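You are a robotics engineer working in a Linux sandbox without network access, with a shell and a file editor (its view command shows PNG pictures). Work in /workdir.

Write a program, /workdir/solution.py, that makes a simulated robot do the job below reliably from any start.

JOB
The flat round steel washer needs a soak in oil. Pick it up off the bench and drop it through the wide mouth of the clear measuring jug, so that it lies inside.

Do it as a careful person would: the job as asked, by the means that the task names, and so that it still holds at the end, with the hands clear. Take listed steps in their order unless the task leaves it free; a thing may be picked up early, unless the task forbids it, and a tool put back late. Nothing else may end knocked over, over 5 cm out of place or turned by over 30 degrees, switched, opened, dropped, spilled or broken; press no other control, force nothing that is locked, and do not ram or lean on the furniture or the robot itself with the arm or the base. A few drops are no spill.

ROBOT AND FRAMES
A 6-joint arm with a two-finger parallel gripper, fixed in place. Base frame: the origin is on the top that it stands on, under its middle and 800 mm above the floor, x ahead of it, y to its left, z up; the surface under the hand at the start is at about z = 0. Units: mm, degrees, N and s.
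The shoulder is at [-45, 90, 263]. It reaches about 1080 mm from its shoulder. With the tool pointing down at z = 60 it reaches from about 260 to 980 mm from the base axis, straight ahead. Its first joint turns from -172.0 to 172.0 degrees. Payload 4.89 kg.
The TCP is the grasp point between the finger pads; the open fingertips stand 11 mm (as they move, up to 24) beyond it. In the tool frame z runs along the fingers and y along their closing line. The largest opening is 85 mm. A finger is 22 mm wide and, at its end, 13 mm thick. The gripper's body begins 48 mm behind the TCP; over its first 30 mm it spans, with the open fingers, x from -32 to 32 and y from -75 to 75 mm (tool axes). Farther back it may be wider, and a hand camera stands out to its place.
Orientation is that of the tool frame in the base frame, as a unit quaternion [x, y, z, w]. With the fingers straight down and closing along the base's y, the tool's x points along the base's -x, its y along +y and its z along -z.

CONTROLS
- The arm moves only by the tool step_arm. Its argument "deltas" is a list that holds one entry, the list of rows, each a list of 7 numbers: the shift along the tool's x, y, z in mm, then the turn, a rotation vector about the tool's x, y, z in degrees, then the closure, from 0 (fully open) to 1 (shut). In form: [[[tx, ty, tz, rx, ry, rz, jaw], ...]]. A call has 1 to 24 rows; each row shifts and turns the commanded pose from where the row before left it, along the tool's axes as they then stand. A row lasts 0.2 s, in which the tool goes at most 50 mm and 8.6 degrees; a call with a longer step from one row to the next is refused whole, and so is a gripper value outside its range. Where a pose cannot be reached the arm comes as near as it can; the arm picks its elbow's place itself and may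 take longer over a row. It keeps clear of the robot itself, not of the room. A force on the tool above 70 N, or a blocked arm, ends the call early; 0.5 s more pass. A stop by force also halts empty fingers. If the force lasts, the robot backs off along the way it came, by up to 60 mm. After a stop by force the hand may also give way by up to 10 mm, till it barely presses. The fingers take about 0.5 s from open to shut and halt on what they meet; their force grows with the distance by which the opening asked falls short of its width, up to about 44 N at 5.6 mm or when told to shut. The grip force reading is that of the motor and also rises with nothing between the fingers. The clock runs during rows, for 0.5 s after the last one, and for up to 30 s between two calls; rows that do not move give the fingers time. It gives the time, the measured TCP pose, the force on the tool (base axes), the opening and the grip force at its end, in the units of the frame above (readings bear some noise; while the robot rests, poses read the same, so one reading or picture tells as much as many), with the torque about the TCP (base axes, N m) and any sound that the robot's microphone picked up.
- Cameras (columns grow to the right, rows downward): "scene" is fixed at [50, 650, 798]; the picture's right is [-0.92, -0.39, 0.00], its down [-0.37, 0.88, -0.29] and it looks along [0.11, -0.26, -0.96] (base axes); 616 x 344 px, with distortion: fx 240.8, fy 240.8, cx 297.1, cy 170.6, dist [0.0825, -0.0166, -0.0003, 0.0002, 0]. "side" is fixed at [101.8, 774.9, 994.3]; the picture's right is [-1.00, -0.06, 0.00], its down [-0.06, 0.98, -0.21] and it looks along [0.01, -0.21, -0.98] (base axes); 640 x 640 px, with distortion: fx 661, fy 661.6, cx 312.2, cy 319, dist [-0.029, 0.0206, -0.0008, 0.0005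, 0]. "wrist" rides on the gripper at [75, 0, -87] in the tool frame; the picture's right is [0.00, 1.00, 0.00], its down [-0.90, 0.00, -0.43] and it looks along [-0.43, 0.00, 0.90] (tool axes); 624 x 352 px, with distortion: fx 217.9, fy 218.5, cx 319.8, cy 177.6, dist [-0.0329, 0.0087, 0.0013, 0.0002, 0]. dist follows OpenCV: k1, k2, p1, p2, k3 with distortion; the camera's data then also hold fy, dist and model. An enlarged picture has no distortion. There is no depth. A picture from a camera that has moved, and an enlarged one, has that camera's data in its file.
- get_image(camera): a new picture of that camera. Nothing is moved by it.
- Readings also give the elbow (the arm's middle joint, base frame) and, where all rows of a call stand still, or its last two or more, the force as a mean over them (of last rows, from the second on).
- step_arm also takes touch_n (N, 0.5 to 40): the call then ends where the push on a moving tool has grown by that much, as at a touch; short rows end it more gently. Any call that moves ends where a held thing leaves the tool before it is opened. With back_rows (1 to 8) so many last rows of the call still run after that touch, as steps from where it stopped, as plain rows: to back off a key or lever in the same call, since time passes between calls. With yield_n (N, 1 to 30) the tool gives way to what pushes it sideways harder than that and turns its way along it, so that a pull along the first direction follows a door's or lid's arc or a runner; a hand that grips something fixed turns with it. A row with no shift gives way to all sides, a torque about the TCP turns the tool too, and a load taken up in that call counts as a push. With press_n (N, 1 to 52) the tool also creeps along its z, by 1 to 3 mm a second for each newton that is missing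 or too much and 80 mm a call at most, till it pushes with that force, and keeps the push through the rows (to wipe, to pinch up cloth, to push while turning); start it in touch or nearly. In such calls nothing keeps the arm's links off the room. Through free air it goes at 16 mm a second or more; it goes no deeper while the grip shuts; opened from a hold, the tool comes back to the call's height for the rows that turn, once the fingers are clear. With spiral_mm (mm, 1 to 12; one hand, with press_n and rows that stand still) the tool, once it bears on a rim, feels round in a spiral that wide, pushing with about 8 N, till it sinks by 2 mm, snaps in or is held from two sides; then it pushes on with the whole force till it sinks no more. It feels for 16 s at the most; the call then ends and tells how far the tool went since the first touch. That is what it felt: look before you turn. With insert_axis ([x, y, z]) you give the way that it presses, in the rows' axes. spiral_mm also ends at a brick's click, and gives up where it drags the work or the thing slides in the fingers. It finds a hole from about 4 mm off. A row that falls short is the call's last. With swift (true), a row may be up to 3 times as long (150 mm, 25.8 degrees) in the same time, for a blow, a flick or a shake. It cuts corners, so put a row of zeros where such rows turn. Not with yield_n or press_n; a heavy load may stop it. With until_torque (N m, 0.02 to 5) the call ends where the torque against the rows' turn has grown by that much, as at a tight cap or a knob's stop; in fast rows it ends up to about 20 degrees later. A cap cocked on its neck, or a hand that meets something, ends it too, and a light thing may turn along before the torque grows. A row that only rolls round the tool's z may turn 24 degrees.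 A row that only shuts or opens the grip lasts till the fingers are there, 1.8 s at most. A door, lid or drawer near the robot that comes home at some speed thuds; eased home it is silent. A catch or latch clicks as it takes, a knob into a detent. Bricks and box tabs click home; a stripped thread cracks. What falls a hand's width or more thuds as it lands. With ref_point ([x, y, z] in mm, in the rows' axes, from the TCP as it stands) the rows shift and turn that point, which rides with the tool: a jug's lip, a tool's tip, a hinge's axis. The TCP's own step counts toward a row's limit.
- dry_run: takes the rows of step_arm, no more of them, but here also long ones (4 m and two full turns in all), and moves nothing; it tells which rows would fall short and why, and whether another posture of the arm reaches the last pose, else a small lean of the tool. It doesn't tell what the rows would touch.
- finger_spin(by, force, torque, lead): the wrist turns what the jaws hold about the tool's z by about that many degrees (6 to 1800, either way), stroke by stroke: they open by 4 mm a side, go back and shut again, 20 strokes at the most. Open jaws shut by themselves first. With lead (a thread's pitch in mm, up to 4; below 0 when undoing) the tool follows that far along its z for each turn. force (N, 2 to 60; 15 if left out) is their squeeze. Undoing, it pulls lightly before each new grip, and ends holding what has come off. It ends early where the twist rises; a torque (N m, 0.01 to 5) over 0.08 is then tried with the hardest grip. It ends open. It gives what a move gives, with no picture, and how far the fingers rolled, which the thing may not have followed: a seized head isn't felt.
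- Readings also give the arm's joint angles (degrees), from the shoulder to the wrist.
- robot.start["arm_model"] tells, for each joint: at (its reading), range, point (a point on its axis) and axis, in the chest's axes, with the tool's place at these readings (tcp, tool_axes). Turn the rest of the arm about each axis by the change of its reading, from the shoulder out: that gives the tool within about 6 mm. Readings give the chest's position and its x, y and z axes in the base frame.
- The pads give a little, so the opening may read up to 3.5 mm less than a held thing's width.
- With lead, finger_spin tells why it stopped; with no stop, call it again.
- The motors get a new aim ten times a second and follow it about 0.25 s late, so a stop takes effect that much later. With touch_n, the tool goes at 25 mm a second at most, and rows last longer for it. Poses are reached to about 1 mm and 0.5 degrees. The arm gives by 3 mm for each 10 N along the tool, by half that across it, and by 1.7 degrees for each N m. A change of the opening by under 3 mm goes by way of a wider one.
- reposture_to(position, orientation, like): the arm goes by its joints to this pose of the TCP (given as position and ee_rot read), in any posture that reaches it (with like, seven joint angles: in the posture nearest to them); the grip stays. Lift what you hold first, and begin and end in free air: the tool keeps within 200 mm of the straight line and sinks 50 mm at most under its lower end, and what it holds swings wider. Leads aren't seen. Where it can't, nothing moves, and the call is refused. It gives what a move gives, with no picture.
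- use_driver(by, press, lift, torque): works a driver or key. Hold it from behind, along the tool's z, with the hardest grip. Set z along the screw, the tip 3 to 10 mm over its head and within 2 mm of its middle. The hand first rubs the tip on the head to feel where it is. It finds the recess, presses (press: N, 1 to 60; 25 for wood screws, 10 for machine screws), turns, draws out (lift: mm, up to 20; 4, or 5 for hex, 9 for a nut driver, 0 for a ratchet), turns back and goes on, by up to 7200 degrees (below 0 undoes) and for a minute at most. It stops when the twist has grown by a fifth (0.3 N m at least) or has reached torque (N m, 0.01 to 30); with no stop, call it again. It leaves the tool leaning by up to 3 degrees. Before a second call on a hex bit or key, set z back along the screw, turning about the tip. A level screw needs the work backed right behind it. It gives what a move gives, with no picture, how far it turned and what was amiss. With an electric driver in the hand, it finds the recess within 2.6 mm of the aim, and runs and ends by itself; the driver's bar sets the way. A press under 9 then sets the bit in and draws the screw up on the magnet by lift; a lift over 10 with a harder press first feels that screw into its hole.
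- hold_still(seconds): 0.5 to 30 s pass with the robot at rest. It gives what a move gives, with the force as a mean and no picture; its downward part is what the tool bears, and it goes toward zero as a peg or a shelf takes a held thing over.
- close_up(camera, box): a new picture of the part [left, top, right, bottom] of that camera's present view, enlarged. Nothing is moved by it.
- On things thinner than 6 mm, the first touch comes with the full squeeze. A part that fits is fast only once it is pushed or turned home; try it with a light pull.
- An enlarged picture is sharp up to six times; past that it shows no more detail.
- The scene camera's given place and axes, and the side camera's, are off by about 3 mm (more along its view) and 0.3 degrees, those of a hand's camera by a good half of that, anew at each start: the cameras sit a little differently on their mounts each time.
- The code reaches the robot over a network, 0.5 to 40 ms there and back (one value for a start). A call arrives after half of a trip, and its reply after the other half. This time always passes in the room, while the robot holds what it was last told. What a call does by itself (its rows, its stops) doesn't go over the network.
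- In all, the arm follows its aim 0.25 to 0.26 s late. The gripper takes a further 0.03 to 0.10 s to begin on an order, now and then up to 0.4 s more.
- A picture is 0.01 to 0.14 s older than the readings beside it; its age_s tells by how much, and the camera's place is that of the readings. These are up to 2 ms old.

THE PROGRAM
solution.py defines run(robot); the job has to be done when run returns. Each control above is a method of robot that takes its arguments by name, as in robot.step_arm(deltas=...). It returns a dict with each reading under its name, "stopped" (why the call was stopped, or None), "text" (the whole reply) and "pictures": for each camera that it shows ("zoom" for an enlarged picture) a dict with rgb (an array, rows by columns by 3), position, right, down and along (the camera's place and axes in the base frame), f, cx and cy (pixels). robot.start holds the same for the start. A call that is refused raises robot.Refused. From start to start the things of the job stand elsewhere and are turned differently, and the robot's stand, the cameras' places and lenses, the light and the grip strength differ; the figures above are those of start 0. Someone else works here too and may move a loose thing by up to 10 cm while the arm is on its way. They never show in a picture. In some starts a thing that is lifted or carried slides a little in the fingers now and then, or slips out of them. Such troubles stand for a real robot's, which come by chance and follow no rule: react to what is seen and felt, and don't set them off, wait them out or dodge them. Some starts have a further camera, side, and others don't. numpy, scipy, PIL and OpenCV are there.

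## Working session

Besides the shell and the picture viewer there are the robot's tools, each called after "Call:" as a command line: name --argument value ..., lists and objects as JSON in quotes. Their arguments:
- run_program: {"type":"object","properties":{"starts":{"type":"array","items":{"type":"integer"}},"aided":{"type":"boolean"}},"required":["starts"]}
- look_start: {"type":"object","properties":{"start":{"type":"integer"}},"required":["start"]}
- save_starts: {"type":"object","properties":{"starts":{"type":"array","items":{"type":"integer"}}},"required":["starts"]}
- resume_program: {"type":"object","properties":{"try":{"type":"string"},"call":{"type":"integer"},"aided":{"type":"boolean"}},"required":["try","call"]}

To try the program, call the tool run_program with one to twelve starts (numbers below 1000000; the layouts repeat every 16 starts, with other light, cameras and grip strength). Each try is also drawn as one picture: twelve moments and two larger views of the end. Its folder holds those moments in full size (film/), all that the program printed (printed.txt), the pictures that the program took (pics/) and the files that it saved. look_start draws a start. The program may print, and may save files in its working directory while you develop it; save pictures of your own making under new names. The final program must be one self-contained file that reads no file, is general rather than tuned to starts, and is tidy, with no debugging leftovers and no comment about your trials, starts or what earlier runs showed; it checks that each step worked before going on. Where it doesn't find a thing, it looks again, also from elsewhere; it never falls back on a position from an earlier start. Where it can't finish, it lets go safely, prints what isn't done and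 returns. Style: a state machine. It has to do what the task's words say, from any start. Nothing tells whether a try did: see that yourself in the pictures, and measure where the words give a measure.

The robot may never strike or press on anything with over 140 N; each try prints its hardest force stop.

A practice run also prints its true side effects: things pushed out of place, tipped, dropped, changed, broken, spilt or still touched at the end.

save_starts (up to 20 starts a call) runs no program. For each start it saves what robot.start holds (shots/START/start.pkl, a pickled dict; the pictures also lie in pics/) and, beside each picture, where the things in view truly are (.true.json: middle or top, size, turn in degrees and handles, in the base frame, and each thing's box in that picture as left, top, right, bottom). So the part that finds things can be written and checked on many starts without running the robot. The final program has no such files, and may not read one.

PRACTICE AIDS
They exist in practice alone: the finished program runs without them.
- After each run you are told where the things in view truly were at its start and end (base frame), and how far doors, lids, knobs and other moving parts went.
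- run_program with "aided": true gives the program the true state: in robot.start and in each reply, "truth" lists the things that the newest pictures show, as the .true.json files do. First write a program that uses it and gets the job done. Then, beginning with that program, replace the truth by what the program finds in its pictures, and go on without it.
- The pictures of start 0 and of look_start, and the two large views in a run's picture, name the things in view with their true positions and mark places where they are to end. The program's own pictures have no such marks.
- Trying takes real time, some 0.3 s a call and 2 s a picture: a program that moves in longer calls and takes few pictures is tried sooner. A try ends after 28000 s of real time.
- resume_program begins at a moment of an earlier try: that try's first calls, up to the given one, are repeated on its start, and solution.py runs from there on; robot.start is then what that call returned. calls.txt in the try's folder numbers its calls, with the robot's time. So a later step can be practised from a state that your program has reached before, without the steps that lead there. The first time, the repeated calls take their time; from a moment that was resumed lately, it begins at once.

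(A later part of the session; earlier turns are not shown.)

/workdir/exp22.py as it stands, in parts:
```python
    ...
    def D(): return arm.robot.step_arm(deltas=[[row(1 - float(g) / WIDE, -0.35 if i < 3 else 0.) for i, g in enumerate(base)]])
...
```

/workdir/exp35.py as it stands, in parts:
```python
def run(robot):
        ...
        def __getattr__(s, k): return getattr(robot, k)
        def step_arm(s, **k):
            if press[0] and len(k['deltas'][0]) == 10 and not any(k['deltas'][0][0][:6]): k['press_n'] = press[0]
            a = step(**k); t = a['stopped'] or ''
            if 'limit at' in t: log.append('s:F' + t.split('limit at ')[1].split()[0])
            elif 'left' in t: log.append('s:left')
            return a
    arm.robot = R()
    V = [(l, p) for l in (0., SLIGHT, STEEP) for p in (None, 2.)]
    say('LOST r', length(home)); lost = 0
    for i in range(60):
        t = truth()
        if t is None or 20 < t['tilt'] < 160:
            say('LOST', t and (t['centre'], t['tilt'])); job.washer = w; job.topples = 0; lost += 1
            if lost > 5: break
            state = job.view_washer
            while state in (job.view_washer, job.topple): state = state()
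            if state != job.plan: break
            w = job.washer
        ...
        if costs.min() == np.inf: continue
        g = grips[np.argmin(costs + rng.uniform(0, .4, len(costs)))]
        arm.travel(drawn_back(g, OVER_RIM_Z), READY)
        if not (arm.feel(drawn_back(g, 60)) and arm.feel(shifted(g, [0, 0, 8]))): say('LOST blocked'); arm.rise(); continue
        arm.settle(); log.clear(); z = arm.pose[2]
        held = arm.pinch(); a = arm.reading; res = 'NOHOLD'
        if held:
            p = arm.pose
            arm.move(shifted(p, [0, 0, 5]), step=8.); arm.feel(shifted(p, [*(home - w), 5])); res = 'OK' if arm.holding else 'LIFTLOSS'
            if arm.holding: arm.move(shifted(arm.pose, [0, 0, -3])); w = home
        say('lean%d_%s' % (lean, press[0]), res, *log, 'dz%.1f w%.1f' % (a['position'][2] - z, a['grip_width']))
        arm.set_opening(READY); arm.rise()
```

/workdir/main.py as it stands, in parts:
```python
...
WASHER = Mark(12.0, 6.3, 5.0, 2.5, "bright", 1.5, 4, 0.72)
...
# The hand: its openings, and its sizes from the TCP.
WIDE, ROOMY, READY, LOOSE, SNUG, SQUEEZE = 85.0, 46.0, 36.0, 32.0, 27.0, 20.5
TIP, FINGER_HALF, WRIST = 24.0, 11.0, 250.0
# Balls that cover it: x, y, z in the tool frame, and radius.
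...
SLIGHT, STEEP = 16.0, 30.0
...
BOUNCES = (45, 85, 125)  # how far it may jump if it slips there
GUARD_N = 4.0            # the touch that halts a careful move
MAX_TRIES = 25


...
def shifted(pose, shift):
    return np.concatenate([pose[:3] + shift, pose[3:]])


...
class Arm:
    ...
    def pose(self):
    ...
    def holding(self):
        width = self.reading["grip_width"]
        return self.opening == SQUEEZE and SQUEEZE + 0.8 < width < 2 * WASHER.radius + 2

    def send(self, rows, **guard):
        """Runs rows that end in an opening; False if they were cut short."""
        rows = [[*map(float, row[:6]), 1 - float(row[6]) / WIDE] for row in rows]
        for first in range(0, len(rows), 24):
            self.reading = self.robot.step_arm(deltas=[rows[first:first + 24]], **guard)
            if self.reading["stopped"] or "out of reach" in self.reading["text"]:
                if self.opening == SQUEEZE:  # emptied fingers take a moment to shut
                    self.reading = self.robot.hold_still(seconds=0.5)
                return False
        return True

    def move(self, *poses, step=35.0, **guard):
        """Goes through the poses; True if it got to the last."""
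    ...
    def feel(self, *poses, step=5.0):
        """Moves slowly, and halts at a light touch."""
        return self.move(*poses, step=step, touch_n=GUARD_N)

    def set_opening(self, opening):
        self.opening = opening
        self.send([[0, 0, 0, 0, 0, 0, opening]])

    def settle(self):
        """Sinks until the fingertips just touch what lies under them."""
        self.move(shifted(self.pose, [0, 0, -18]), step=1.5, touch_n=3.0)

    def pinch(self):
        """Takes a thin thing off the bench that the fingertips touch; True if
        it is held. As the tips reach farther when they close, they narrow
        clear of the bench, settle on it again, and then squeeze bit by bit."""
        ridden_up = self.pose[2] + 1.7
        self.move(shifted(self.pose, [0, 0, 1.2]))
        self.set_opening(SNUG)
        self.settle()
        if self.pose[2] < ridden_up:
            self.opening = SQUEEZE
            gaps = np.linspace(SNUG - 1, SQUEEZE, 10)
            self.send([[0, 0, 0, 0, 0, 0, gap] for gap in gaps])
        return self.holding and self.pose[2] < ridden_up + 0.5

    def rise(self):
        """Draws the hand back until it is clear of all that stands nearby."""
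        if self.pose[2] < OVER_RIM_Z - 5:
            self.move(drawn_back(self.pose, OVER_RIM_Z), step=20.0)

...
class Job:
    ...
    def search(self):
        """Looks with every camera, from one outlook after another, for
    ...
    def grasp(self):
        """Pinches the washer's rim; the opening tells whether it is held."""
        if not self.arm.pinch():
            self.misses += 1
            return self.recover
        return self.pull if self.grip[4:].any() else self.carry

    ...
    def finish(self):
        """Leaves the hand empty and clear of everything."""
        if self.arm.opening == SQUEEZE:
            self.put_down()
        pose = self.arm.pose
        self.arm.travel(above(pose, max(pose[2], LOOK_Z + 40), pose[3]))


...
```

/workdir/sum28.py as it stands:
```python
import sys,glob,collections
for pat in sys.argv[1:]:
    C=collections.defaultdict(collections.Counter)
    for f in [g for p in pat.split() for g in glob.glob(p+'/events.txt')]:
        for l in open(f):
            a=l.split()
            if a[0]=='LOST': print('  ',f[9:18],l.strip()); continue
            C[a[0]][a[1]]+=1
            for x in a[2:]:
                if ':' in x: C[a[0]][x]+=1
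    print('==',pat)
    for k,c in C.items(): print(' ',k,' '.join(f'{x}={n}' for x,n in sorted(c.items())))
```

```bash
cd /workdir; python3 sum28.py 'runs/058*' | uniq | tail -12; grep "F[0-9]" runs/058*/events.txt | cut -c10-; for d in runs/058*; do echo -n "${d:9}: "; awk '$1!="LOST"{n[$1]++; if($2=="OK"){k[$1]++; f=$(NF-3); sub("f","",f); F[$1]+=f}} END{for(v in n) printf "%s %d/%d f%.1f  ", v,k[v],n[v],F[v]/k[v]; print ""}' $d/events.txt; done; grep -h "^fed" runs/058*/events.txt | grep -v " OK" | cut -c1-130 | head -24
```

```text
   start28/e LOST near [225. 260.]
   start106/ LOST None
== runs/058*
  ramp CARRYLOSS=15 LIFTLOSS=10 NOHOLD=12 OK=135 high:1=1 s:F252=1 s:left=3
  fed55 CARRYLOSS=11 LIFTLOSS=9 NOHOLD=20 OK=131 high:1=1 s:left=7
  fed40 CARRYLOSS=11 LIFTLOSS=7 NOHOLD=8 OK=144 s:F70=1 s:left=6
start138/events.txt:ramp NOHOLD t22.9 hz23.7 z23.7/w27.3 s:F252 (z24.9/w22.7) f0.5 end z24.9 w22.7
start60/events.txt:fed40 OK t23.1 hz24.1 z23.8/w27.8 s:left (z24.2/w24.1) 24.1/3.3 s:F70 (z24.0/w24.1) 24.1/5.2 then24.1/6.1 f5.2 end z24.0 w24.1
start106: ramp 16/31 f12.3  fed55 17/31 f7.5  fed40 21/30 f7.1  
start131: ramp 35/35 f11.0  fed55 29/35 f7.2  fed40 34/35 f6.3  
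start138: ramp 20/35 f13.2  fed55 23/35 f8.1  fed40 22/35 f6.3  
start142: ramp 30/35 f14.9  fed55 30/35 f7.3  fed40 33/35 f6.6  
start28: start60: ramp 34/35 f12.8  fed55 32/35 f7.5  fed40 34/35 f6.0  
fed55 CARRYLOSS t23.3 hz24.1 z23.8/w26.6 23.6/2.6 23.6/3.9 23.6/8.2 then21.1/0.0 f8.2 end z24.1 w23.6
fed40 LIFTLOSS t23.0 hz23.9 z23.7/w26.9 23.2/1.1 23.2/3.5 23.2/8.2 f8.2 end z23.9 w23.2
fed55 CARRYLOSS t23.1 hz24.1 z23.9/w27.1 23.7/2.6 23.7/7.9 then21.7/0.2 f7.9 end z24.1 w23.7
fed40 LIFTLOSS t23.0 hz24.1 z23.8/w27.2 23.9/2.2 23.9/7.5 f7.5 end z24.0 w23.9
fed40 NOHOLD t23.1 hz25.0 z23.7/w26.8 23.6/2.6 20.5/2.2 f2.2 end z26.2 w20.5
fed55 LIFTLOSS t23.0 hz24.1 z23.7/w26.9 22.9/2.5 22.9/4.0 22.9/7.5 f7.5 end z23.9 w22.9
fed55 LIFTLOSS t23.1 hz24.5 z24.0/w26.8 23.6/2.4 23.6/16.1 f16.1 end z24.2 w23.6
fed40 CARRYLOSS t23.0 hz24.8 z23.9/w26.8 23.3/0.9 23.3/2.7 23.3/7.8 then21.0/0.0 f7.8 end z24.0 w23.3
fed55 NOHOLD t22.9 hz23.9 z23.7/w27.3 24.0/2.3 12.1/0.1 f0.1 end z26.8 w12.1
fed55 LIFTLOSS t23.2 hz24.5 z23.8/w27.0 23.9/4.4 23.9/5.1 23.9/8.0 f8.0 end z24.1 w23.9
fed40 CARRYLOSS t23.1 hz24.6 z23.8/w26.7 23.6/3.6 23.6/3.9 23.6/8.6 then21.3/0.1 f8.6 end z24.0 w23.6
fed55 LIFTLOSS t23.2 hz24.1 z23.8/w26.6 23.9/3.8 23.9/7.2 f7.2 end z23.9 w23.9
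fed55 CARRYLOSS t23.0 hz24.0 z23.7/w27.2 24.0/2.7 24.0/7.4 then21.7/0.0 f7.4 end z23.9 w24.0
fed55 NOHOLD t23.1 hz24.2 z23.9/w26.9 24.0/3.9 s:left (z26.5/w22.2) 22.2/0.1 f0.1 end z26.5 w22.2
fed55 LIFTLOSS t22.8 hz23.9 z23.8/w27.3 s:left (z24.0/w23.9) 23.9/2.5 23.9/4.9 23.9/9.2 f9.2 end z24.0 w23.9
fed55 NOHOLD t23.0 hz25.0 z23.8/w26.9 24.2/3.8 24.2/5.0 21.2/3.1 f3.1 end z26.3 w21.2
fed40 NOHOLD t23.1 hz24.1 z23.9/w27.7 23.9/1.1 20.5/18.2 f18.2 end z26.5 w20.5
fed40 LIFTLOSS t23.0 hz24.0 z23.9/w26.8 24.1/2.9 24.1/8.4 f8.4 end z24.1 w24.1
fed55 CARRYLOSS t22.9 hz23.8 z23.7/w27.6 23.8/1.1 23.5/6.5 then21.9/0.0 f6.5 end z23.9 w23.5
fed40 CARRYLOSS t23.1 hz24.0 z23.8/w26.9 24.1/2.6 24.1/4.9 then22.5/0.2 f4.9 end z24.0 w24.1
fed40 NOHOLD t23.0 hz23.8 z23.8/w26.8 22.8/0.3 22.5/0.0 21.1/0.1 20.6/0.1 f0.1 end z24.1 w20.6
fed55 LIFTLOSS t23.0 hz23.9 z23.8/w27.3 23.7/1.7 23.7/5.8 f5.8 end z23.9 w23.7
fed55 CARRYLOSS t23.2 hz24.1 z23.8/w27.6 23.6/0.4 23.1/4.6 22.7/7.1 then21.0/0.1 f7.1 end z24.4 w22.7
fed55 NOHOLD t23.0 hz24.1 z23.9/w26.8 23.6/1.4 23.6/3.5 21.7/0.2 f0.2 end z26.2 w21.7awk: cmd. line:1: (FILENAME=runs/058_start28/events.txt FNR=2) fatal: division by zero attempted
```

```bash
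cd /workdir && cat > t22.py <<'EOF'
import glob,re,collections,sys
C=collections.defaultdict(lambda:[0,0]); D=collections.defaultdict(lambda:[0,0]); L=collections.defaultdict(lambda:[0,0])
for f in glob.glob(sys.argv[1]+'/events.txt'):
    for l in open(f):
        if not l.startswith('fed') or 'high' in l: continue
        taps=[tuple(map(float,t)) for t in re.findall(r'(?<= )([\d.]+)/([\d.]+)(?= )',l)]
        ride=float(l.split()[-2][1:])>25.3
        for i,t in enumerate(taps):
            last=ride and i==len(taps)-1
            C[i][0]+=last; C[i][1]+=1
            if i: k=min(int(taps[i-1][1]),5); D[k][0]+=last; D[k][1]+=1
        if l.split()[1]!='NOHOLD' and re.search('start(106|138|123)',f):
            k=min(int(taps[-1][1]/2)*2,10); L[k][0]+=l.split()[1]!='OK'; L[k][1]+=1
print('by tap',sorted(C.items())); print('by force before',sorted(D.items())); print('loss in slip starts by force',sorted(L.items()))
EOF
python3 t22.py 'runs/058*'; grep -h LOSS runs/058_start{131,142,60}/events.txt | cut -c1-130; tail -2 runs/058_start106/events.txt | cut -c1-140
```

```text
by tap [(0, [2, 340]), (1, [12, 332]), (2, [11, 140]), (3, [0, 1])]
by force before [(0, [2, 92]), (1, [2, 93]), (2, [7, 130]), (3, [2, 100]), (4, [7, 45]), (5, [3, 13])]
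loss in slip starts by force [(4, [6, 25]), (6, [20, 67]), (8, [7, 17]), (10, [2, 9])]
fed40 LIFTLOSS t22.8 hz23.8 z24.1/w26.8 24.0/1.5 24.0/13.8 f13.8 end z24.3 w24.0
ramp CARRYLOSS t23.2 hz24.0 z23.8/w27.3 then20.6/0.1 f15.1 end z24.1 w23.7
fed40 LIFTLOSS t23.0 hz23.9 z23.7/w27.2 24.2/10.7 f10.7 end z24.0 w24.2
fed55 LIFTLOSS t23.1 hz23.8 z23.7/w26.7 23.8/8.4 f8.4 end z24.0 w23.8
fed55 OK t22.8 hz24.2 z23.9/w26.6 23.8/3.2 23.8/8.0 then23.8/7.8 f8.0 end z24.1 w23.8
LOST None
```

```bash
cd /workdir && python3 - <<'EOF'
s=open('main.py').read()
a=s.index("    def pinch(self):"); b=s.index("    def rise(self):")
s=s[:a]+'''    def pinch(self):
        """Takes the washer, with the fingertips on the bench; True if it is
        held. The tips reach farther as they close, so they narrow clear of
        the bench and settle on it again. Then they squeeze no harder than is
        needed, or they would ride up over the thin rim."""
        ridden_up = self.pose[2] + 2.0
        self.move(shifted(self.pose, [0, 0, 1.2]))
        self.set_opening(SNUG)
        self.settle()
        for squeeze in SQUEEZES:
            if self.pose[2] > ridden_up:
                break
            self.set_opening(SNUG, squeeze)
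            if squeeze < SQUEEZES[0] and self.reading["grip_force"] > FIRM_N:
                break
        return self.holding and self.pose[2] < ridden_up

'''+s[b:]
s=s.replace('''    def set_opening(self, opening):
        self.opening = opening
        self.send([[0, 0, 0, 0, 0, 0, opening]])
''','''    def set_opening(self, *openings):
        self.opening = openings[-1]
        self.send([[0, 0, 0, 0, 0, 0, opening] for opening in openings])
''')
s=s.replace('''        width = self.reading["grip_width"]
        return self.opening == SQUEEZE and SQUEEZE + 0.8 < width < 2 * WASHER.radius + 2
''','''        """Whether something as wide as the washer keeps the fingers apart."""
        width, force = self.reading["grip_width"], self.reading["grip_force"]
        return (self.opening in SQUEEZES and abs(width - 2 * WASHER.radius) < 2.7
                and (force > 1.5 or width > self.opening + 1.2))
''')
s=s.replace("if self.opening == SQUEEZE:  # emptied","if self.opening in SQUEEZES:  # emptied")
s=s.replace("if self.arm.opening == SQUEEZE:","if self.arm.opening in SQUEEZES:")
s=s.replace("WIDE, ROOMY, READY, LOOSE, SNUG, SQUEEZE = 85.0, 46.0, 36.0, 32.0, 27.0, 20.5\n","WIDE, ROOMY, READY, LOOSE, SNUG = 85.0, 46.0, 36.0, 32.0, 27.0\nSQUEEZES = (23.0, 22.2, 21.4, 20.5)\n")
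s=s.replace("GUARD_N = 4.0            # the touch that halts a careful move\n","GUARD_N = 4.0            # the touch that halts a careful move\nFIRM_N = 4.0             # the grip force that is enough for the washer\n")
s=s.replace('''"""Pinches the washer's rim; the opening tells whether it is held."""''','''"""Pinches the washer's rim, and feels whether it is held."""''')
open('main.py','w').write(s)
e=open('exp35.py').read()
e=e.replace("V = [(l, p) for l in (0., SLIGHT, STEEP) for p in (None, 2.)]","V = [(0., None), (SLIGHT, None), (0., None), (STEEP, None)]").replace("range(60)","range(80)")
e=e.replace("'dz%.1f w%.1f' % (a['position'][2] - z, a['grip_width'])","'dz%.1f w%.1f f%.1f sq%.1f' % (a['position'][2] - z, a['grip_width'], a['grip_force'], arm.opening)")
e=e.replace("arm.move(shifted(p, [0, 0, 5]), step=8.); arm.feel(shifted(p, [*(home - w), 5]))","arm.move(shifted(p, [0, 0, 5 if lean else 100]), step=8.); arm.holding and arm.move(shifted(p, [*(home - w), 5]), step=10.)")
open('exp37.py','w').write(e)
EOF
grep -n "SQUEEZE\b" main.py; awk 'length>90' main.py; cat main.py exp37.py > solution.py; python3 -c "import ast;ast.parse(open('solution.py').read())"
```

```text
(no output)
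```

Call:
run_program --starts '[131,142,122,125,121,60]' --aided true

```text
start 131: the program ran to its end; ended at 2301 s after 1339 calls; force stops 0; side effects: none; picture: runs/059_start131/film.png
truly, at the start (base frame, mm): washer middle [56.0, 450.0, 1.0], turned 45.0 degrees; measuring jug middle [265.0, 754.0, 73.0], turned 171.0 degrees; lid thumb screw middle [204.0, 443.0, 69.0], turned -94.0 degrees; lid thumb screw middle [215.0, 605.0, 69.0], turned -94.0 degrees; module lid middle [265.0, 520.0, 70.0], turned -94.0 degrees; lid thumb screw middle [315.0, 435.0, 69.0], turned -94.0 degrees; lid thumb screw middle [327.0, 597.0, 69.0], turned -94.0 degrees; electronic module middle [253.0, 521.0, 30.0], turned -94.0 degrees; bolt middle [8.0, 500.0, 9.0], turned -90.0 degrees
truly, at the end (base frame, mm): washer middle [56.0, 454.0, 1.0], turned 58.0 degrees; measuring jug middle [265.0, 754.0, 73.0], turned 171.0 degrees; lid thumb screw middle [204.0, 443.0, 69.0], turned -94.0 degrees; lid thumb screw middle [315.0, 435.0, 69.0], turned -94.0 degrees; module lid middle [265.0, 520.0, 70.0], turned -94.0 degrees; bolt middle [8.0, 500.0, 9.0], turned -90.0 degrees; electronic module middle [253.0, 521.0, 30.0], turned -94.0 degrees; lid thumb screw middle [215.0, 605.0, 69.0], turned -94.0 degrees; lid thumb screw middle [327.0, 597.0, 69.0], turned -94.0 degrees; left bench drawer middle [70.0, 500.0, -125.0], slid to 0.0 (shut 0.0, open 360.0); red nest clamp middle [310.0, 71.0, 222.0], turned to 95.0 degrees (shut -2.0, open 95.0); ink pad middle [510.0, 435.0, 8.0], turned -90.0 degrees; bench scale tare button middle [472.0, 188.0, 19.0], slid to -0.0 (shut 0.0, open 2.0)
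truly, parts that move: left bench drawer slides from 0 (shut) to 360 (open) mm: 0 at the start, 0 to 0 on the way, 0 at the end; red nest clamp turns from -2 (shut) to 95 (open) degrees: 95 at the start, 95 to 95 on the way, 95 at the end; bench scale tare button slides from 0 (shut) to 2 (open) mm: -0 at the start, -0 to -0 on the way, -0 at the end

start 142: the program ran to its end; ended at 2027 s after 1309 calls; force stops 0; side effects: none; picture: runs/059_start142/film.png
truly, at the start (base frame, mm): washer middle [17.0, 536.0, 1.0], turned -84.0 degrees; measuring jug middle [151.0, 896.0, 73.0], turned -134.0 degrees; lid thumb screw middle [165.0, 605.0, 69.0], turned -94.0 degrees; module lid middle [215.0, 520.0, 70.0], turned -94.0 degrees; lid thumb screw middle [153.0, 443.0, 69.0], turned -94.0 degrees; lid thumb screw middle [277.0, 597.0, 69.0], turned -94.0 degrees; lid thumb screw middle [265.0, 435.0, 69.0], turned -94.0 degrees; electronic module middle [203.0, 521.0, 30.0], turned -94.0 degrees
truly, at the end (base frame, mm): washer middle [16.0, 534.0, 1.0], turned -95.0 degrees; measuring jug middle [151.0, 896.0, 73.0], turned -134.0 degrees; bolt middle [-134.0, 500.0, 9.0], turned -90.0 degrees; lid thumb screw middle [153.0, 443.0, 69.0], turned -94.0 degrees; lid thumb screw middle [165.0, 605.0, 69.0], turned -94.0 degrees; module lid middle [215.0, 520.0, 70.0], turned -94.0 degrees; electronic module middle [203.0, 521.0, 30.0], turned -94.0 degrees; lid thumb screw middle [265.0, 435.0, 69.0], turned -94.0 degrees; left bench drawer middle [20.0, 500.0, -125.0], slid to 0.0 (shut 0.0, open 360.0); lid thumb screw middle [277.0, 597.0, 69.0], turned -94.0 degrees
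truly, parts that move: left bench drawer slides from 0 (shut) to 360 (open) mm: 0 at the start, 0 to 0 on the way, 0 at the end; red nest clamp turns from -2 (shut) to 95 (open) degrees: 95 at the start, 95 to 95 on the way, 95 at the end

start 122: the program ran to its end; ended at 2317 s after 1382 calls; force stops 2, the hardest at 70 N; side effects: none; picture: runs/059_start122/film.png
truly, at the start (base frame, mm): washer middle [-1.0, 431.0, 1.0], turned -114.0 degrees; measuring jug middle [143.0, 914.0, 73.0], turned 135.0 degrees
truly, at the end (base frame, mm): washer middle [-1.0, 431.0, 1.0], turned -131.0 degrees; measuring jug middle [143.0, 914.0, 73.0], turned 135.0 degrees; lid thumb screw middle [154.0, 443.0, 69.0], turned -94.0 degrees; lid thumb screw middle [265.0, 435.0, 69.0], turned -94.0 degrees; module lid middle [215.0, 520.0, 70.0], turned -94.0 degrees; electronic module middle [203.0, 521.0, 30.0], turned -94.0 degrees; bolt middle [-48.0, 500.0, 9.0], turned -90.0 degrees; lid thumb screw middle [165.0, 605.0, 69.0], turned -94.0 degrees; lid thumb screw middle [277.0, 597.0, 69.0], turned -94.0 degrees; red nest clamp middle [260.0, 71.0, 222.0], turned to 95.0 degrees (shut -2.0, open 95.0); ink pad middle [460.0, 435.0, 8.0], turned -90.0 degrees; bench scale tare button middle [422.0, 188.0, 19.0], slid to -0.0 (shut 0.0, open 2.0)
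truly, parts that move: red nest clamp turns from -2 (shut) to 95 (open) degrees: 95 at the start, 95 to 95 on the way, 95 at the end; left bench drawer slides from 0 (shut) to 360 (open) mm: 0 at the start, 0 to 0 on the way, 0 at the end; bench scale tare button slides from 0 (shut) to 2 (open) mm: -0 at the start, -0 to -0 on the way, -0 at the end

start 125: the program ran to its end; ended at 2153 s after 1354 calls; force stops 0; side effects: none; picture: runs/059_start125/film.png
truly, at the start (base frame, mm): washer middle [131.0, 721.0, 1.0], turned -1.0 degrees; measuring jug middle [179.0, 880.0, 73.0], turned 126.0 degrees; lid thumb screw middle [215.0, 605.0, 69.0], turned -94.0 degrees; lid thumb screw middle [204.0, 443.0, 69.0], turned -94.0 degrees; module lid middle [265.0, 520.0, 70.0], turned -94.0 degrees; bolt middle [40.0, 437.0, 9.0], turned -90.0 degrees; lid thumb screw middle [327.0, 597.0, 69.0], turned -94.0 degrees; electronic module middle [253.0, 521.0, 30.0], turned -94.0 degrees; lid thumb screw middle [315.0, 435.0, 69.0], turned -94.0 degrees
truly, at the end (base frame, mm): washer middle [130.0, 727.0, 1.0], turned -58.0 degrees; measuring jug middle [179.0, 880.0, 73.0], turned 126.0 degrees; lid thumb screw middle [215.0, 605.0, 69.0], turned -94.0 degrees; module lid middle [265.0, 520.0, 70.0], turned -94.0 degrees; lid thumb screw middle [204.0, 443.0, 69.0], turned -94.0 degrees; bolt middle [40.0, 437.0, 9.0], turned -90.0 degrees; electronic module middle [253.0, 521.0, 30.0], turned -94.0 degrees; lid thumb screw middle [327.0, 597.0, 69.0], turned -94.0 degrees; left bench drawer middle [70.0, 500.0, -125.0], slid to 0.0 (shut 0.0, open 360.0); lid thumb screw middle [315.0, 435.0, 69.0], turned -94.0 degrees
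truly, parts that move: left bench drawer slides from 0 (shut) to 360 (open) mm: 0 at the start, 0 to 0 on the way, 0 at the end

start 121: the program ran to its end; ended at 2060 s after 1351 calls; force stops 0; side effects: none; picture: runs/059_start121/film.png
truly, at the start (base frame, mm): washer middle [81.0, 663.0, 1.0], turned -71.0 degrees; measuring jug middle [265.0, 669.0, 73.0], turned 178.0 degrees; bolt middle [-69.0, 450.0, 9.0], turned -90.0 degrees
truly, at the end (base frame, mm): washer middle [79.0, 665.0, 1.0], turned -75.0 degrees; measuring jug middle [265.0, 669.0, 73.0], turned 178.0 degrees; lid thumb screw middle [215.0, 555.0, 69.0], turned -94.0 degrees; bolt middle [-69.0, 450.0, 9.0], turned -90.0 degrees; lid thumb screw middle [204.0, 393.0, 69.0], turned -94.0 degrees; module lid middle [265.0, 470.0, 70.0], turned -94.0 degrees; electronic module middle [253.0, 471.0, 30.0], turned -94.0 degrees; lid thumb screw middle [327.0, 547.0, 69.0], turned -94.0 degrees; left bench drawer middle [70.0, 450.0, -125.0], slid to 0.0 (shut 0.0, open 360.0); lid thumb screw middle [315.0, 385.0, 69.0], turned -94.0 degrees
truly, parts that move: left bench drawer slides from 0 (shut) to 360 (open) mm: 0 at the start, 0 to 0 on the way, 0 at the end

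start 60: the program ran to its end; ended at 2192 s after 1356 calls; force stops 0; side effects: none; picture: runs/059_start60/film.png
truly, at the start (base frame, mm): washer middle [230.0, 318.0, 1.0], turned -64.0 degrees; measuring jug middle [682.0, 366.0, 73.0], turned -140.0 degrees; lid thumb screw middle [457.0, 170.0, 69.0], turned -139.0 degrees; lid thumb screw middle [579.0, 276.0, 69.0], turned -139.0 degrees; module lid middle [555.0, 180.0, 70.0], turned -139.0 degrees; bolt middle [320.0, 387.0, 9.0], turned -135.0 degrees; lid thumb screw middle [531.0, 85.0, 69.0], turned -139.0 degrees; lid thumb screw middle [653.0, 191.0, 69.0], turned -139.0 degrees; electronic module middle [547.0, 189.0, 30.0], turned -139.0 degrees
truly, at the end (base frame, mm): washer middle [228.0, 319.0, 1.0], turned -61.0 degrees; measuring jug middle [682.0, 366.0, 73.0], turned -140.0 degrees; bolt middle [320.0, 387.0, 9.0], turned -135.0 degrees; lid thumb screw middle [457.0, 170.0, 69.0], turned -139.0 degrees; left bench drawer middle [403.0, 304.0, -125.0], slid to 0.0 (shut 0.0, open 360.0)
truly, parts that move: left bench drawer slides from 0 (shut) to 360 (open) mm: 0 at the start, 0 to 0 on the way, 0 at the end; contact pins slides from 0 (shut) to 2 (open) mm: -0 at the start, -0 to -0 on the way, -0 at the end
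```

```bash
cd /workdir; python3 sum28.py 'runs/059*' | grep -v "LOST r" | uniq | tail -12; grep "F[0-9]" runs/059*/events.txt | cut -c10-; grep -v " OK" runs/059*/events.txt | grep -v LOST | cut -c15- | sed 's/.events.txt//;s/_None//' | sort -t: -k2 | head -40
```

```text
== runs/059*
  lean0_None LIFTLOSS=23 NOHOLD=18 OK=199 s:F70=1 s:left=24
  lean16_None LIFTLOSS=15 NOHOLD=5 OK=100 s:left=24
  lean30_None LIFTLOSS=10 NOHOLD=2 OK=108 s:left=11
start122/events.txt:lean0_None NOHOLD s:F70 dz2.8 w27.5 f1.1 sq23.0
122:lean0 LIFTLOSS dz1.0 w23.8 f4.4 sq21.4
122:lean0 LIFTLOSS dz1.2 w24.0 f4.1 sq21.4
122:lean0 LIFTLOSS dz1.2 w24.0 f5.3 sq21.4
125:lean0 LIFTLOSS s:left dz0.8 w23.2 f6.5 sq20.5
125:lean0 LIFTLOSS s:left dz0.8 w23.6 f4.2 sq21.4
122:lean0 LIFTLOSS s:left dz0.9 w23.5 f4.4 sq21.4
125:lean0 LIFTLOSS s:left dz0.9 w23.7 f4.5 sq22.2
122:lean0 LIFTLOSS s:left dz0.9 w23.8 f5.5 sq21.4
125:lean0 LIFTLOSS s:left dz0.9 w24.0 f4.7 sq21.4
125:lean0 LIFTLOSS s:left dz1.0 w23.2 f5.5 sq20.5
122:lean0 LIFTLOSS s:left dz1.0 w23.4 f4.9 sq21.4
122:lean0 LIFTLOSS s:left dz1.0 w23.4 f7.6 sq20.5
122:lean0 LIFTLOSS s:left dz1.0 w23.5 f5.4 sq21.4
125:lean0 LIFTLOSS s:left dz1.0 w23.8 f5.7 sq21.4
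122:lean0 LIFTLOSS s:left dz1.0 w24.0 f4.8 sq22.2
125:lean0 LIFTLOSS s:left dz1.0 w24.2 f4.9 sq21.4
122:lean0 LIFTLOSS s:left dz1.1 w23.3 f4.8 sq21.4
122:lean0 LIFTLOSS s:left dz1.1 w23.9 f8.1 sq20.5
125:lean0 LIFTLOSS s:left dz1.1 w24.1 f6.0 sq21.4
125:lean0 LIFTLOSS s:left dz1.2 w23.9 f4.3 sq21.4
122:lean0 LIFTLOSS s:left dz1.2 w23.9 f5.1 sq22.2
125:lean0 LIFTLOSS s:left dz1.3 w23.6 f5.6 sq20.5
125:lean0 LIFTLOSS s:left dz1.3 w24.1 f7.9 sq22.2
122:lean0 NOHOLD dz1.1 w20.9 f0.3 sq20.5
131:lean0 NOHOLD dz1.2 w20.0 f0.1 sq20.5
125:lean0 NOHOLD dz1.2 w20.5 f0.1 sq20.5
125:lean0 NOHOLD dz2.2 w22.9 f1.4 sq22.2
60:lean0 NOHOLD dz2.7 w21.8 f1.5 sq21.4
60:lean0 NOHOLD dz2.7 w22.2 f1.5 sq22.2
131:lean0 NOHOLD dz2.7 w22.4 f2.5 sq22.2
142:lean0 NOHOLD dz2.7 w22.5 f2.0 sq22.2
125:lean0 NOHOLD dz2.9 w22.1 f1.5 sq21.4
121:lean0 NOHOLD dz3.0 w21.2 f2.3 sq20.5
60:lean0 NOHOLD dz3.0 w21.9 f2.6 sq21.4
122:lean0 NOHOLD dz3.0 w22.4 f2.4 sq21.4
121:lean0 NOHOLD dz3.2 w21.2 f0.1 sq21.4
125:lean0 NOHOLD dz3.4 w22.3 f1.8 sq21.4
122:lean0 NOHOLD s:F70 dz2.8 w27.5 f1.1 sq23.0
60:lean0 NOHOLD s:left dz2.1 w22.2 f2.7 sq22.2
142:lean0 NOHOLD s:left dz2.3 w23.4 f0.1 sq23.0
```

```bash
cd /workdir && python3 - <<'EOF'
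import glob,re,collections
for s in (122,125,121,131,142,60):
    C=collections.defaultdict(lambda:[0,0]); Q=collections.defaultdict(lambda:[0,0]); K=collections.defaultdict(lambda:[0,0])
    for l in open(f'runs/059_start{s}/events.txt'):
        a=l.split()
        if a[1] in('OK','LIFTLOSS'):
            bad=a[1]!='OK'
            K[a[0][4:-5]][0]+=bad; K[a[0][4:-5]][1]+=1
            if a[0].startswith('lean0'):
                f=float(a[-2][1:]); k='<5' if f<5 else '<6.5' if f<6.5 else '>6.5'
                C[k][0]+=bad; C[k][1]+=1; Q[a[-1]][0]+=bad; Q[a[-1]][1]+=1
    p=lambda D:' '.join(f'{k}:{v[0]}/{v[1]}' for k,v in sorted(D.items()))
    print(s,'| force',p(C),'|',p(Q),'| lean',p(K))
EOF
```

```text
122 | force <5:6/21 <6.5:4/9 >6.5:2/7 | sq20.5:2/4 sq21.4:8/21 sq22.2:2/12 | lean 0:12/37 16:6/20 30:1/20
125 | force <5:5/20 <6.5:4/10 >6.5:2/6 | sq20.5:3/7 sq21.4:6/20 sq22.2:2/9 | lean 0:11/36 16:3/18 30:4/20
121 | force <5:0/17 <6.5:0/10 >6.5:0/11 | sq21.4:0/21 sq22.2:0/17 | lean 0:0/38 16:1/18 30:2/20
131 | force <5:0/19 <6.5:0/5 >6.5:0/14 | sq21.4:0/11 sq22.2:0/27 | lean 0:0/38 16:2/20 30:0/20
142 | force <5:0/8 <6.5:0/12 >6.5:0/18 | sq21.4:0/4 sq22.2:0/34 | lean 0:0/38 16:3/20 30:2/18
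60 | force <5:0/6 <6.5:0/7 >6.5:0/22 | sq21.4:0/18 sq22.2:0/17 | lean 0:0/35 16:0/19 30:1/20
```

```bash
cd /workdir && cp main.py main_v9.py && cat main.py devlog.py > solution.py
```

```text
(no output)
```

Call:
run_program --starts '[144,145,146,147,148,149,150,151,152,153,154,156]'

```text
start 144: the program ran to its end; ended at 84 s after 71 calls; force stops 0; side effects: none; picture: runs/060_start144/film.png
truly, at the start (base frame, mm): washer middle [-4.0, 626.0, 1.0], turned 160.0 degrees; measuring jug middle [220.0, 818.0, 73.0], turned 12.0 degrees; lid thumb screw middle [315.0, 485.0, 69.0], turned -94.0 degrees; lid thumb screw middle [204.0, 493.0, 69.0], turned -94.0 degrees; module lid middle [265.0, 570.0, 70.0], turned -94.0 degrees; lid thumb screw middle [327.0, 647.0, 69.0], turned -94.0 degrees; lid thumb screw middle [215.0, 655.0, 69.0], turned -94.0 degrees; red nest clamp middle [310.0, 121.0, 222.0], turned to 95.0 degrees (shut -2.0, open 95.0); electronic module middle [253.0, 571.0, 30.0], turned -94.0 degrees
truly, at the end (base frame, mm): washer middle [206.0, 813.0, 5.0], turned 151.0 degrees; measuring jug middle [220.0, 818.0, 73.0], turned 12.0 degrees; lid thumb screw middle [215.0, 655.0, 69.0], turned -94.0 degrees; lid thumb screw middle [327.0, 647.0, 69.0], turned -94.0 degrees; module lid middle [265.0, 570.0, 70.0], turned -94.0 degrees; lid thumb screw middle [466.0, 896.0, 69.0], turned -66.0 degrees; electronic module middle [253.0, 571.0, 30.0], turned -94.0 degrees; lid thumb screw middle [204.0, 493.0, 69.0], turned -94.0 degrees; lid thumb screw middle [532.0, 748.0, 69.0], turned -66.0 degrees; bolt middle [75.0, 550.0, 9.0], turned -90.0 degrees; lid thumb screw middle [315.0, 485.0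, 69.0], turned -94.0 degrees; module lid middle [550.0, 845.0, 70.0], turned -66.0 degrees; electronic module middle [539.0, 840.0, 30.0], turned -66.0 degrees; lid thumb screw middle [568.0, 942.0, 69.0], turned -66.0 degrees
truly, parts that move: red nest clamp turns from -2 (shut) to 95 (open) degrees: 95 at the start, 95 to 95 on the way, 95 at the end; left bench drawer slides from 0 (shut) to 360 (open) mm: 0 at the start, 0 to 0 on the way, 0 at the end
Done: the washer lies in the jug.

start 145: the program ran to its end; ended at 47 s after 38 calls; force stops 0; side effects: none; picture: runs/060_start145/film.png
truly, at the start (base frame, mm): washer middle [-20.0, 744.0, 1.0], turned 11.0 degrees; measuring jug middle [118.0, 785.0, 73.0], turned -114.0 degrees; bolt middle [-10.0, 571.0, 9.0], turned -90.0 degrees; lid thumb screw middle [154.0, 393.0, 69.0], turned -94.0 degrees; lid thumb screw middle [165.0, 555.0, 69.0], turned -94.0 degrees
truly, at the end (base frame, mm): washer middle [93.0, 794.0, 5.0], turned 16.0 degrees; measuring jug middle [118.0, 785.0, 73.0], turned -114.0 degrees; lid thumb screw middle [165.0, 555.0, 69.0], turned -94.0 degrees; bolt middle [-10.0, 571.0, 9.0], turned -90.0 degrees; lid thumb screw middle [277.0, 547.0, 69.0], turned -94.0 degrees; lid thumb screw middle [416.0, 796.0, 69.0], turned -66.0 degrees; module lid middle [215.0, 470.0, 70.0], turned -94.0 degrees; electronic module middle [203.0, 471.0, 30.0], turned -94.0 degrees
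truly, parts that move: left bench drawer slides from 0 (shut) to 360 (open) mm: 0 at the start, 0 to 0 on the way, 0 at the end
Done: the washer lies in the jug.

start 146: the program ran to its end; ended at 97 s after 69 calls; force stops 0; side effects: none; picture: runs/060_start146/film.png
truly, at the start (base frame, mm): washer middle [345.0, 404.0, 1.0], turned 115.0 degrees; measuring jug middle [700.0, 311.0, 73.0], turned 80.0 degrees; lid thumb screw middle [422.0, 134.0, 69.0], turned -139.0 degrees; lid thumb screw middle [544.0, 240.0, 69.0], turned -139.0 degrees; module lid middle [520.0, 145.0, 70.0], turned -139.0 degrees; lid thumb screw middle [495.0, 50.0, 69.0], turned -139.0 degrees; lid thumb screw middle [618.0, 156.0, 69.0], turned -139.0 degrees; electronic module middle [512.0, 154.0, 30.0], turned -139.0 degrees
truly, at the end (base frame, mm): washer middle [700.0, 299.0, 5.0], turned 120.0 degrees; measuring jug middle [700.0, 311.0, 73.0], turned 80.0 degrees; lid thumb screw middle [618.0, 156.0, 69.0], turned -139.0 degrees; lid thumb screw middle [544.0, 240.0, 69.0], turned -139.0 degrees; lid thumb screw middle [892.0, 234.0, 69.0], turned -111.0 degrees; module lid middle [520.0, 145.0, 70.0], turned -139.0 degrees; lid thumb screw middle [834.0, 82.0, 69.0], turned -111.0 degrees; module lid middle [916.0, 138.0, 70.0], turned -111.0 degrees; electronic module middle [512.0, 154.0, 30.0], turned -139.0 degrees; electronic module middle [905.0, 142.0, 30.0], turned -111.0 degrees; lid thumb screw middle [495.0, 50.0, 69.0], turned -139.0 degrees; lid thumb screw middle [422.0, 134.0, 69.0], turned -139.0 degrees; lid thumb screw middle [939.0, 42.0, 69.0], turned -111.0 degrees
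truly, parts that move: left bench drawer slides from 0 (shut) to 360 (open) mm: 0 at the start, 0 to 0 on the way, 0 at the end; contact pins slides from 0 (shut) to 2 (open) mm: -0 at the start, -0 to -0 on the way, -0 at the end
Done: the washer lies in the jug.

start 147: the program ran to its end; ended at 84 s after 57 calls; force stops 0; side effects: none; picture: runs/060_start147/film.png
truly, at the start (base frame, mm): washer middle [56.0, 450.0, 1.0], turned 45.0 degrees; measuring jug middle [265.0, 754.0, 73.0], turned 171.0 degrees; lid thumb screw middle [203.0, 443.0, 69.0], turned -94.0 degrees; module lid middle [265.0, 520.0, 70.0], turned -94.0 degrees; lid thumb screw middle [315.0, 435.0, 69.0], turned -94.0 degrees; lid thumb screw middle [215.0, 605.0, 69.0], turned -94.0 degrees; lid thumb screw middle [327.0, 597.0, 69.0], turned -94.0 degrees; electronic module middle [253.0, 521.0, 30.0], turned -94.0 degrees
truly, at the end (base frame, mm): washer middle [276.0, 753.0, 5.0], turned 39.0 degrees; measuring jug middle [265.0, 754.0, 73.0], turned 171.0 degrees; lid thumb screw middle [215.0, 605.0, 69.0], turned -94.0 degrees; lid thumb screw middle [327.0, 597.0, 69.0], turned -94.0 degrees; lid thumb screw middle [466.0, 846.0, 69.0], turned -66.0 degrees; module lid middle [265.0, 520.0, 70.0], turned -94.0 degrees; lid thumb screw middle [532.0, 698.0, 69.0], turned -66.0 degrees; module lid middle [550.0, 795.0, 70.0], turned -66.0 degrees; electronic module middle [253.0, 521.0, 30.0], turned -94.0 degrees; electronic module middle [539.0, 790.0, 30.0], turned -66.0 degrees; lid thumb screw middle [203.0, 443.0, 69.0], turned -94.0 degrees; lid thumb screw middle [315.0, 435.0, 69.0], turned -94.0 degrees; lid thumb screw middle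 [568.0, 892.0, 69.0], turned -66.0 degrees; lid thumb screw middle [634.0, 744.0, 69.0], turned -66.0 degrees
truly, parts that move: left bench drawer slides from 0 (shut) to 360 (open) mm: 0 at the start, 0 to 0 on the way, 0 at the end
Done: the washer lies in the jug.

start 148: the program ran to its end; ended at 147 s after 104 calls; force stops 0; side effects: none; picture: runs/060_start148/film.png
truly, at the start (base frame, mm): washer middle [358.0, 488.0, 1.0], turned -147.0 degrees; measuring jug middle [712.0, 503.0, 73.0], turned 114.0 degrees; bolt middle [414.0, 428.0, 9.0], turned -135.0 degrees
truly, at the end (base frame, mm): washer middle [723.0, 491.0, 5.0], turned -135.0 degrees; measuring jug middle [712.0, 503.0, 73.0], turned 114.0 degrees; lid thumb screw middle [892.0, 304.0, 69.0], turned -111.0 degrees; lid thumb screw middle [544.0, 311.0, 69.0], turned -139.0 degrees; lid thumb screw middle [618.0, 227.0, 69.0], turned -139.0 degrees; module lid middle [916.0, 209.0, 70.0], turned -111.0 degrees; module lid middle [520.0, 216.0, 70.0], turned -139.0 degrees; lid thumb screw middle [997.0, 264.0, 69.0], turned -111.0 degrees; lid thumb screw middle [834.0, 153.0, 69.0], turned -111.0 degrees; bolt middle [414.0, 428.0, 9.0], turned -135.0 degrees; electronic module middle [905.0, 213.0, 30.0], turned -111.0 degrees; electronic module middle [512.0, 225.0, 30.0], turned -139.0 degrees
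truly, parts that move: left bench drawer slides from 0 (shut) to 360 (open) mm: 0 at the start, 0 to 0 on the way, 0 at the end
Done: the washer lies in the jug.

start 149: the program ran to its end; ended at 66 s after 44 calls; force stops 0; side effects: none; picture: runs/060_start149/film.png
truly, at the start (base frame, mm): washer middle [370.0, 524.0, 1.0], turned 47.0 degrees; measuring jug middle [744.0, 539.0, 73.0], turned 89.0 degrees
truly, at the end (base frame, mm): washer middle [745.0, 528.0, 5.0], turned 48.0 degrees; measuring jug middle [744.0, 539.0, 73.0], turned 89.0 degrees; lid thumb screw middle [892.0, 304.0, 69.0], turned -111.0 degrees; lid thumb screw middle [544.0, 311.0, 69.0], turned -139.0 degrees; lid thumb screw middle [618.0, 227.0, 69.0], turned -139.0 degrees; module lid middle [916.0, 209.0, 70.0], turned -111.0 degrees; lid thumb screw middle [997.0, 264.0, 69.0], turned -111.0 degrees; lid thumb screw middle [834.0, 153.0, 69.0], turned -111.0 degrees; module lid middle [520.0, 216.0, 70.0], turned -139.0 degrees; electronic module middle [905.0, 213.0, 30.0], turned -111.0 degrees
truly, parts that move: left bench drawer slides from 0 (shut) to 360 (open) mm: 0 at the start, 0 to 0 on the way, 0 at the end
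Done: the washer lies in the jug.

start 150: the program ran to its end; ended at 58 s after 45 calls; force stops 0; side effects: none; picture: runs/060_start150/film.png
truly, at the start (base frame, mm): washer middle [30.0, 850.0, 1.0], turned 92.0 degrees; measuring jug middle [305.0, 821.0, 73.0], turned 107.0 degrees
truly, at the end (base frame, mm): washer middle [310.0, 806.0, 5.0], turned 101.0 degrees; measuring jug middle [305.0, 821.0, 73.0], turned 107.0 degrees; lid thumb screw middle [327.0, 647.0, 69.0], turned -94.0 degrees; lid thumb screw middle [466.0, 896.0, 69.0], turned -66.0 degrees; lid thumb screw middle [215.0, 655.0, 69.0], turned -94.0 degrees; lid thumb screw middle [532.0, 748.0, 69.0], turned -66.0 degrees; module lid middle [550.0, 845.0, 70.0], turned -66.0 degrees; module lid middle [265.0, 570.0, 70.0], turned -94.0 degrees; electronic module middle [539.0, 840.0, 30.0], turned -66.0 degrees; electronic module middle [253.0, 571.0, 30.0], turned -94.0 degrees; lid thumb screw middle [634.0, 794.0, 69.0], turned -66.0 degrees; lid thumb screw middle [315.0, 485.0, 69.0], turned -94.0 degrees; lid thumb screw middle [203.0, 493.0, 69.0], turned -94.0 degrees; bolt middle [40.0, 604.0, 9.0], turned -90.0 degrees
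truly, parts that move: left bench drawer slides from 0 (shut) to 360 (open) mm: 0 at the start, 0 to 0 on the way, 0 at the end
Done: the washer lies in the jug.

start 151: the program ran to its end; ended at 55 s after 45 calls; force stops 0; side effects: none; picture: runs/060_start151/film.png
truly, at the start (base frame, mm): washer middle [-15.0, 719.0, 1.0], turned 38.0 degrees; measuring jug middle [167.0, 782.0, 73.0], turned -66.0 degrees; lid thumb screw middle [204.0, 443.0, 69.0], turned -94.0 degrees; module lid middle [265.0, 520.0, 70.0], turned -94.0 degrees; lid thumb screw middle [315.0, 435.0, 69.0], turned -94.0 degrees; lid thumb screw middle [215.0, 605.0, 69.0], turned -94.0 degrees; lid thumb screw middle [327.0, 597.0, 69.0], turned -94.0 degrees; electronic module middle [253.0, 521.0, 30.0], turned -94.0 degrees; contact pins middle [310.0, 230.0, 16.0], slid to -0.0 (shut 0.0, open 2.0); red nest clamp middle [310.0, 71.0, 222.0], turned to 95.0 degrees (shut -2.0, open 95.0)
truly, at the end (base frame, mm): washer middle [163.0, 797.0, 5.0], turned 39.0 degrees; measuring jug middle [167.0, 782.0, 73.0], turned -66.0 degrees; lid thumb screw middle [215.0, 605.0, 69.0], turned -94.0 degrees; lid thumb screw middle [327.0, 597.0, 69.0], turned -94.0 degrees; module lid middle [265.0, 520.0, 70.0], turned -94.0 degrees; lid thumb screw middle [466.0, 846.0, 69.0], turned -66.0 degrees; electronic module middle [253.0, 521.0, 30.0], turned -94.0 degrees; lid thumb screw middle [204.0, 443.0, 69.0], turned -94.0 degrees; lid thumb screw middle [532.0, 698.0, 69.0], turned -66.0 degrees
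truly, parts that move: contact pins slides from 0 (shut) to 2 (open) mm: -0 at the start, -0 to -0 on the way, -0 at the end; red nest clamp turns from -2 (shut) to 95 (open) degrees: 95 at the start, 95 to 95 on the way, 95 at the end; left bench drawer slides from 0 (shut) to 360 (open) mm: 0 at the start, 0 to 0 on the way, 0 at the end
Done: the washer lies in the jug.

start 152: the program ran to its end; ended at 71 s after 54 calls; force stops 0; side effects: none; picture: runs/060_start152/film.png
truly, at the start (base frame, mm): washer middle [149.0, 861.0, 1.0], turned 104.0 degrees; measuring jug middle [231.0, 707.0, 73.0], turned 9.0 degrees; bolt middle [40.0, 600.0, 9.0], turned -90.0 degrees; lid thumb screw middle [204.0, 443.0, 69.0], turned -94.0 degrees; lid thumb screw middle [215.0, 605.0, 69.0], turned -94.0 degrees
truly, at the end (base frame, mm): washer middle [217.0, 707.0, 5.0], turned 114.0 degrees; measuring jug middle [231.0, 707.0, 73.0], turned 9.0 degrees; lid thumb screw middle [215.0, 605.0, 69.0], turned -94.0 degrees; lid thumb screw middle [327.0, 597.0, 69.0], turned -94.0 degrees; module lid middle [265.0, 520.0, 70.0], turned -94.0 degrees; electronic module middle [253.0, 521.0, 30.0], turned -94.0 degrees; lid thumb screw middle [204.0, 443.0, 69.0], turned -94.0 degrees; bolt middle [40.0, 600.0, 9.0], turned -90.0 degrees; lid thumb screw middle [315.0, 435.0, 69.0], turned -94.0 degrees; lid thumb screw middle [532.0, 698.0, 69.0], turned -66.0 degrees; module lid middle [550.0, 795.0, 70.0], turned -66.0 degrees; electronic module middle [539.0, 790.0, 30.0], turned -66.0 degrees
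Done: the washer lies in the jug.

start 153: the program ran to its end; ended at 150 s after 109 calls; force stops 0; side effects: none; picture: runs/060_start153/film.png
truly, at the start (base frame, mm): washer middle [81.0, 663.0, 1.0], turned -71.0 degrees; measuring jug middle [265.0, 669.0, 73.0], turned 178.0 degrees
truly, at the end (base frame, mm): washer middle [283.0, 668.0, 5.0], turned -74.0 degrees; measuring jug middle [265.0, 669.0, 73.0], turned 178.0 degrees; lid thumb screw middle [327.0, 547.0, 69.0], turned -94.0 degrees; lid thumb screw middle [215.0, 555.0, 69.0], turned -94.0 degrees; module lid middle [265.0, 470.0, 70.0], turned -94.0 degrees; lid thumb screw middle [466.0, 796.0, 69.0], turned -66.0 degrees; lid thumb screw middle [532.0, 648.0, 69.0], turned -66.0 degrees; electronic module middle [253.0, 471.0, 30.0], turned -94.0 degrees; module lid middle [550.0, 745.0, 70.0], turned -66.0 degrees; lid thumb screw middle [315.0, 385.0, 69.0], turned -94.0 degrees; lid thumb screw middle [204.0, 393.0, 69.0], turned -94.0 degrees; electronic module middle [539.0, 740.0, 30.0], turned -66.0 degrees; lid thumb screw middle [634.0, 694.0, 69.0], turned -66.0 degrees
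truly, parts that move: left bench drawer slides from 0 (shut) to 360 (open) mm: 0 at the start, 0 to 0 on the way, 0 at the end
Done: the washer lies in the jug.

start 154: the program ran to its end; ended at 192 s after 133 calls; force stops 0; side effects: none; picture: runs/060_start154/film.png
truly, at the start (base frame, mm): washer middle [-1.0, 431.0, 1.0], turned -114.0 degrees; measuring jug middle [143.0, 914.0, 73.0], turned 135.0 degrees; module lid middle [215.0, 520.0, 70.0], turned -94.0 degrees; lid thumb screw middle [154.0, 443.0, 69.0], turned -94.0 degrees; lid thumb screw middle [165.0, 605.0, 69.0], turned -94.0 degrees; lid thumb screw middle [265.0, 435.0, 69.0], turned -94.0 degrees; lid thumb screw middle [277.0, 597.0, 69.0], turned -94.0 degrees; electronic module middle [203.0, 521.0, 30.0], turned -94.0 degrees
truly, at the end (base frame, mm): washer middle [149.0, 907.0, 5.0], turned -115.0 degrees; measuring jug middle [143.0, 914.0, 73.0], turned 135.0 degrees; lid thumb screw middle [416.0, 846.0, 69.0], turned -66.0 degrees; lid thumb screw middle [165.0, 605.0, 69.0], turned -94.0 degrees; lid thumb screw middle [277.0, 597.0, 69.0], turned -94.0 degrees; lid thumb screw middle [518.0, 892.0, 69.0], turned -66.0 degrees; module lid middle [500.0, 795.0, 70.0], turned -66.0 degrees; lid thumb screw middle [482.0, 698.0, 69.0], turned -66.0 degrees
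truly, parts that move: left bench drawer slides from 0 (shut) to 360 (open) mm: 0 at the start, 0 to 0 on the way, 0 at the end; red nest clamp turns from -2 (shut) to 95 (open) degrees: 95 at the start, 95 to 95 on the way, 95 at the end
Done: the washer lies in the jug.

start 156: the program ran to its end; ended at 73 s after 47 calls; force stops 0; side effects: none; picture: runs/060_start156/film.png
truly, at the start (base frame, mm): washer middle [230.0, 318.0, 1.0], turned -64.0 degrees; measuring jug middle [682.0, 366.0, 73.0], turned -140.0 degrees; bolt middle [320.0, 387.0, 9.0], turned -135.0 degrees
truly, at the end (base frame, mm): washer middle [699.0, 376.0, 5.0], turned -61.0 degrees; measuring jug middle [682.0, 366.0, 73.0], turned -140.0 degrees; lid thumb screw middle [579.0, 276.0, 69.0], turned -139.0 degrees; lid thumb screw middle [653.0, 191.0, 69.0], turned -139.0 degrees; module lid middle [555.0, 180.0, 70.0], turned -139.0 degrees; lid thumb screw middle [928.0, 269.0, 69.0], turned -111.0 degrees; electronic module middle [547.0, 189.0, 30.0], turned -139.0 degrees; lid thumb screw middle [870.0, 118.0, 69.0], turned -111.0 degrees; lid thumb screw middle [457.0, 170.0, 69.0], turned -139.0 degrees; module lid middle [951.0, 173.0, 70.0], turned -111.0 degrees; lid thumb screw middle [531.0, 85.0, 69.0], turned -139.0 degrees; electronic module middle [940.0, 178.0, 30.0], turned -111.0 degrees; lid thumb screw middle [1032.0, 229.0, 69.0], turned -111.0 degrees
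truly, parts that move: left bench drawer slides from 0 (shut) to 360 (open) mm: 0 at the start, 0 to 0 on the way, 0 at the end
Done: the washer lies in the jug.
```

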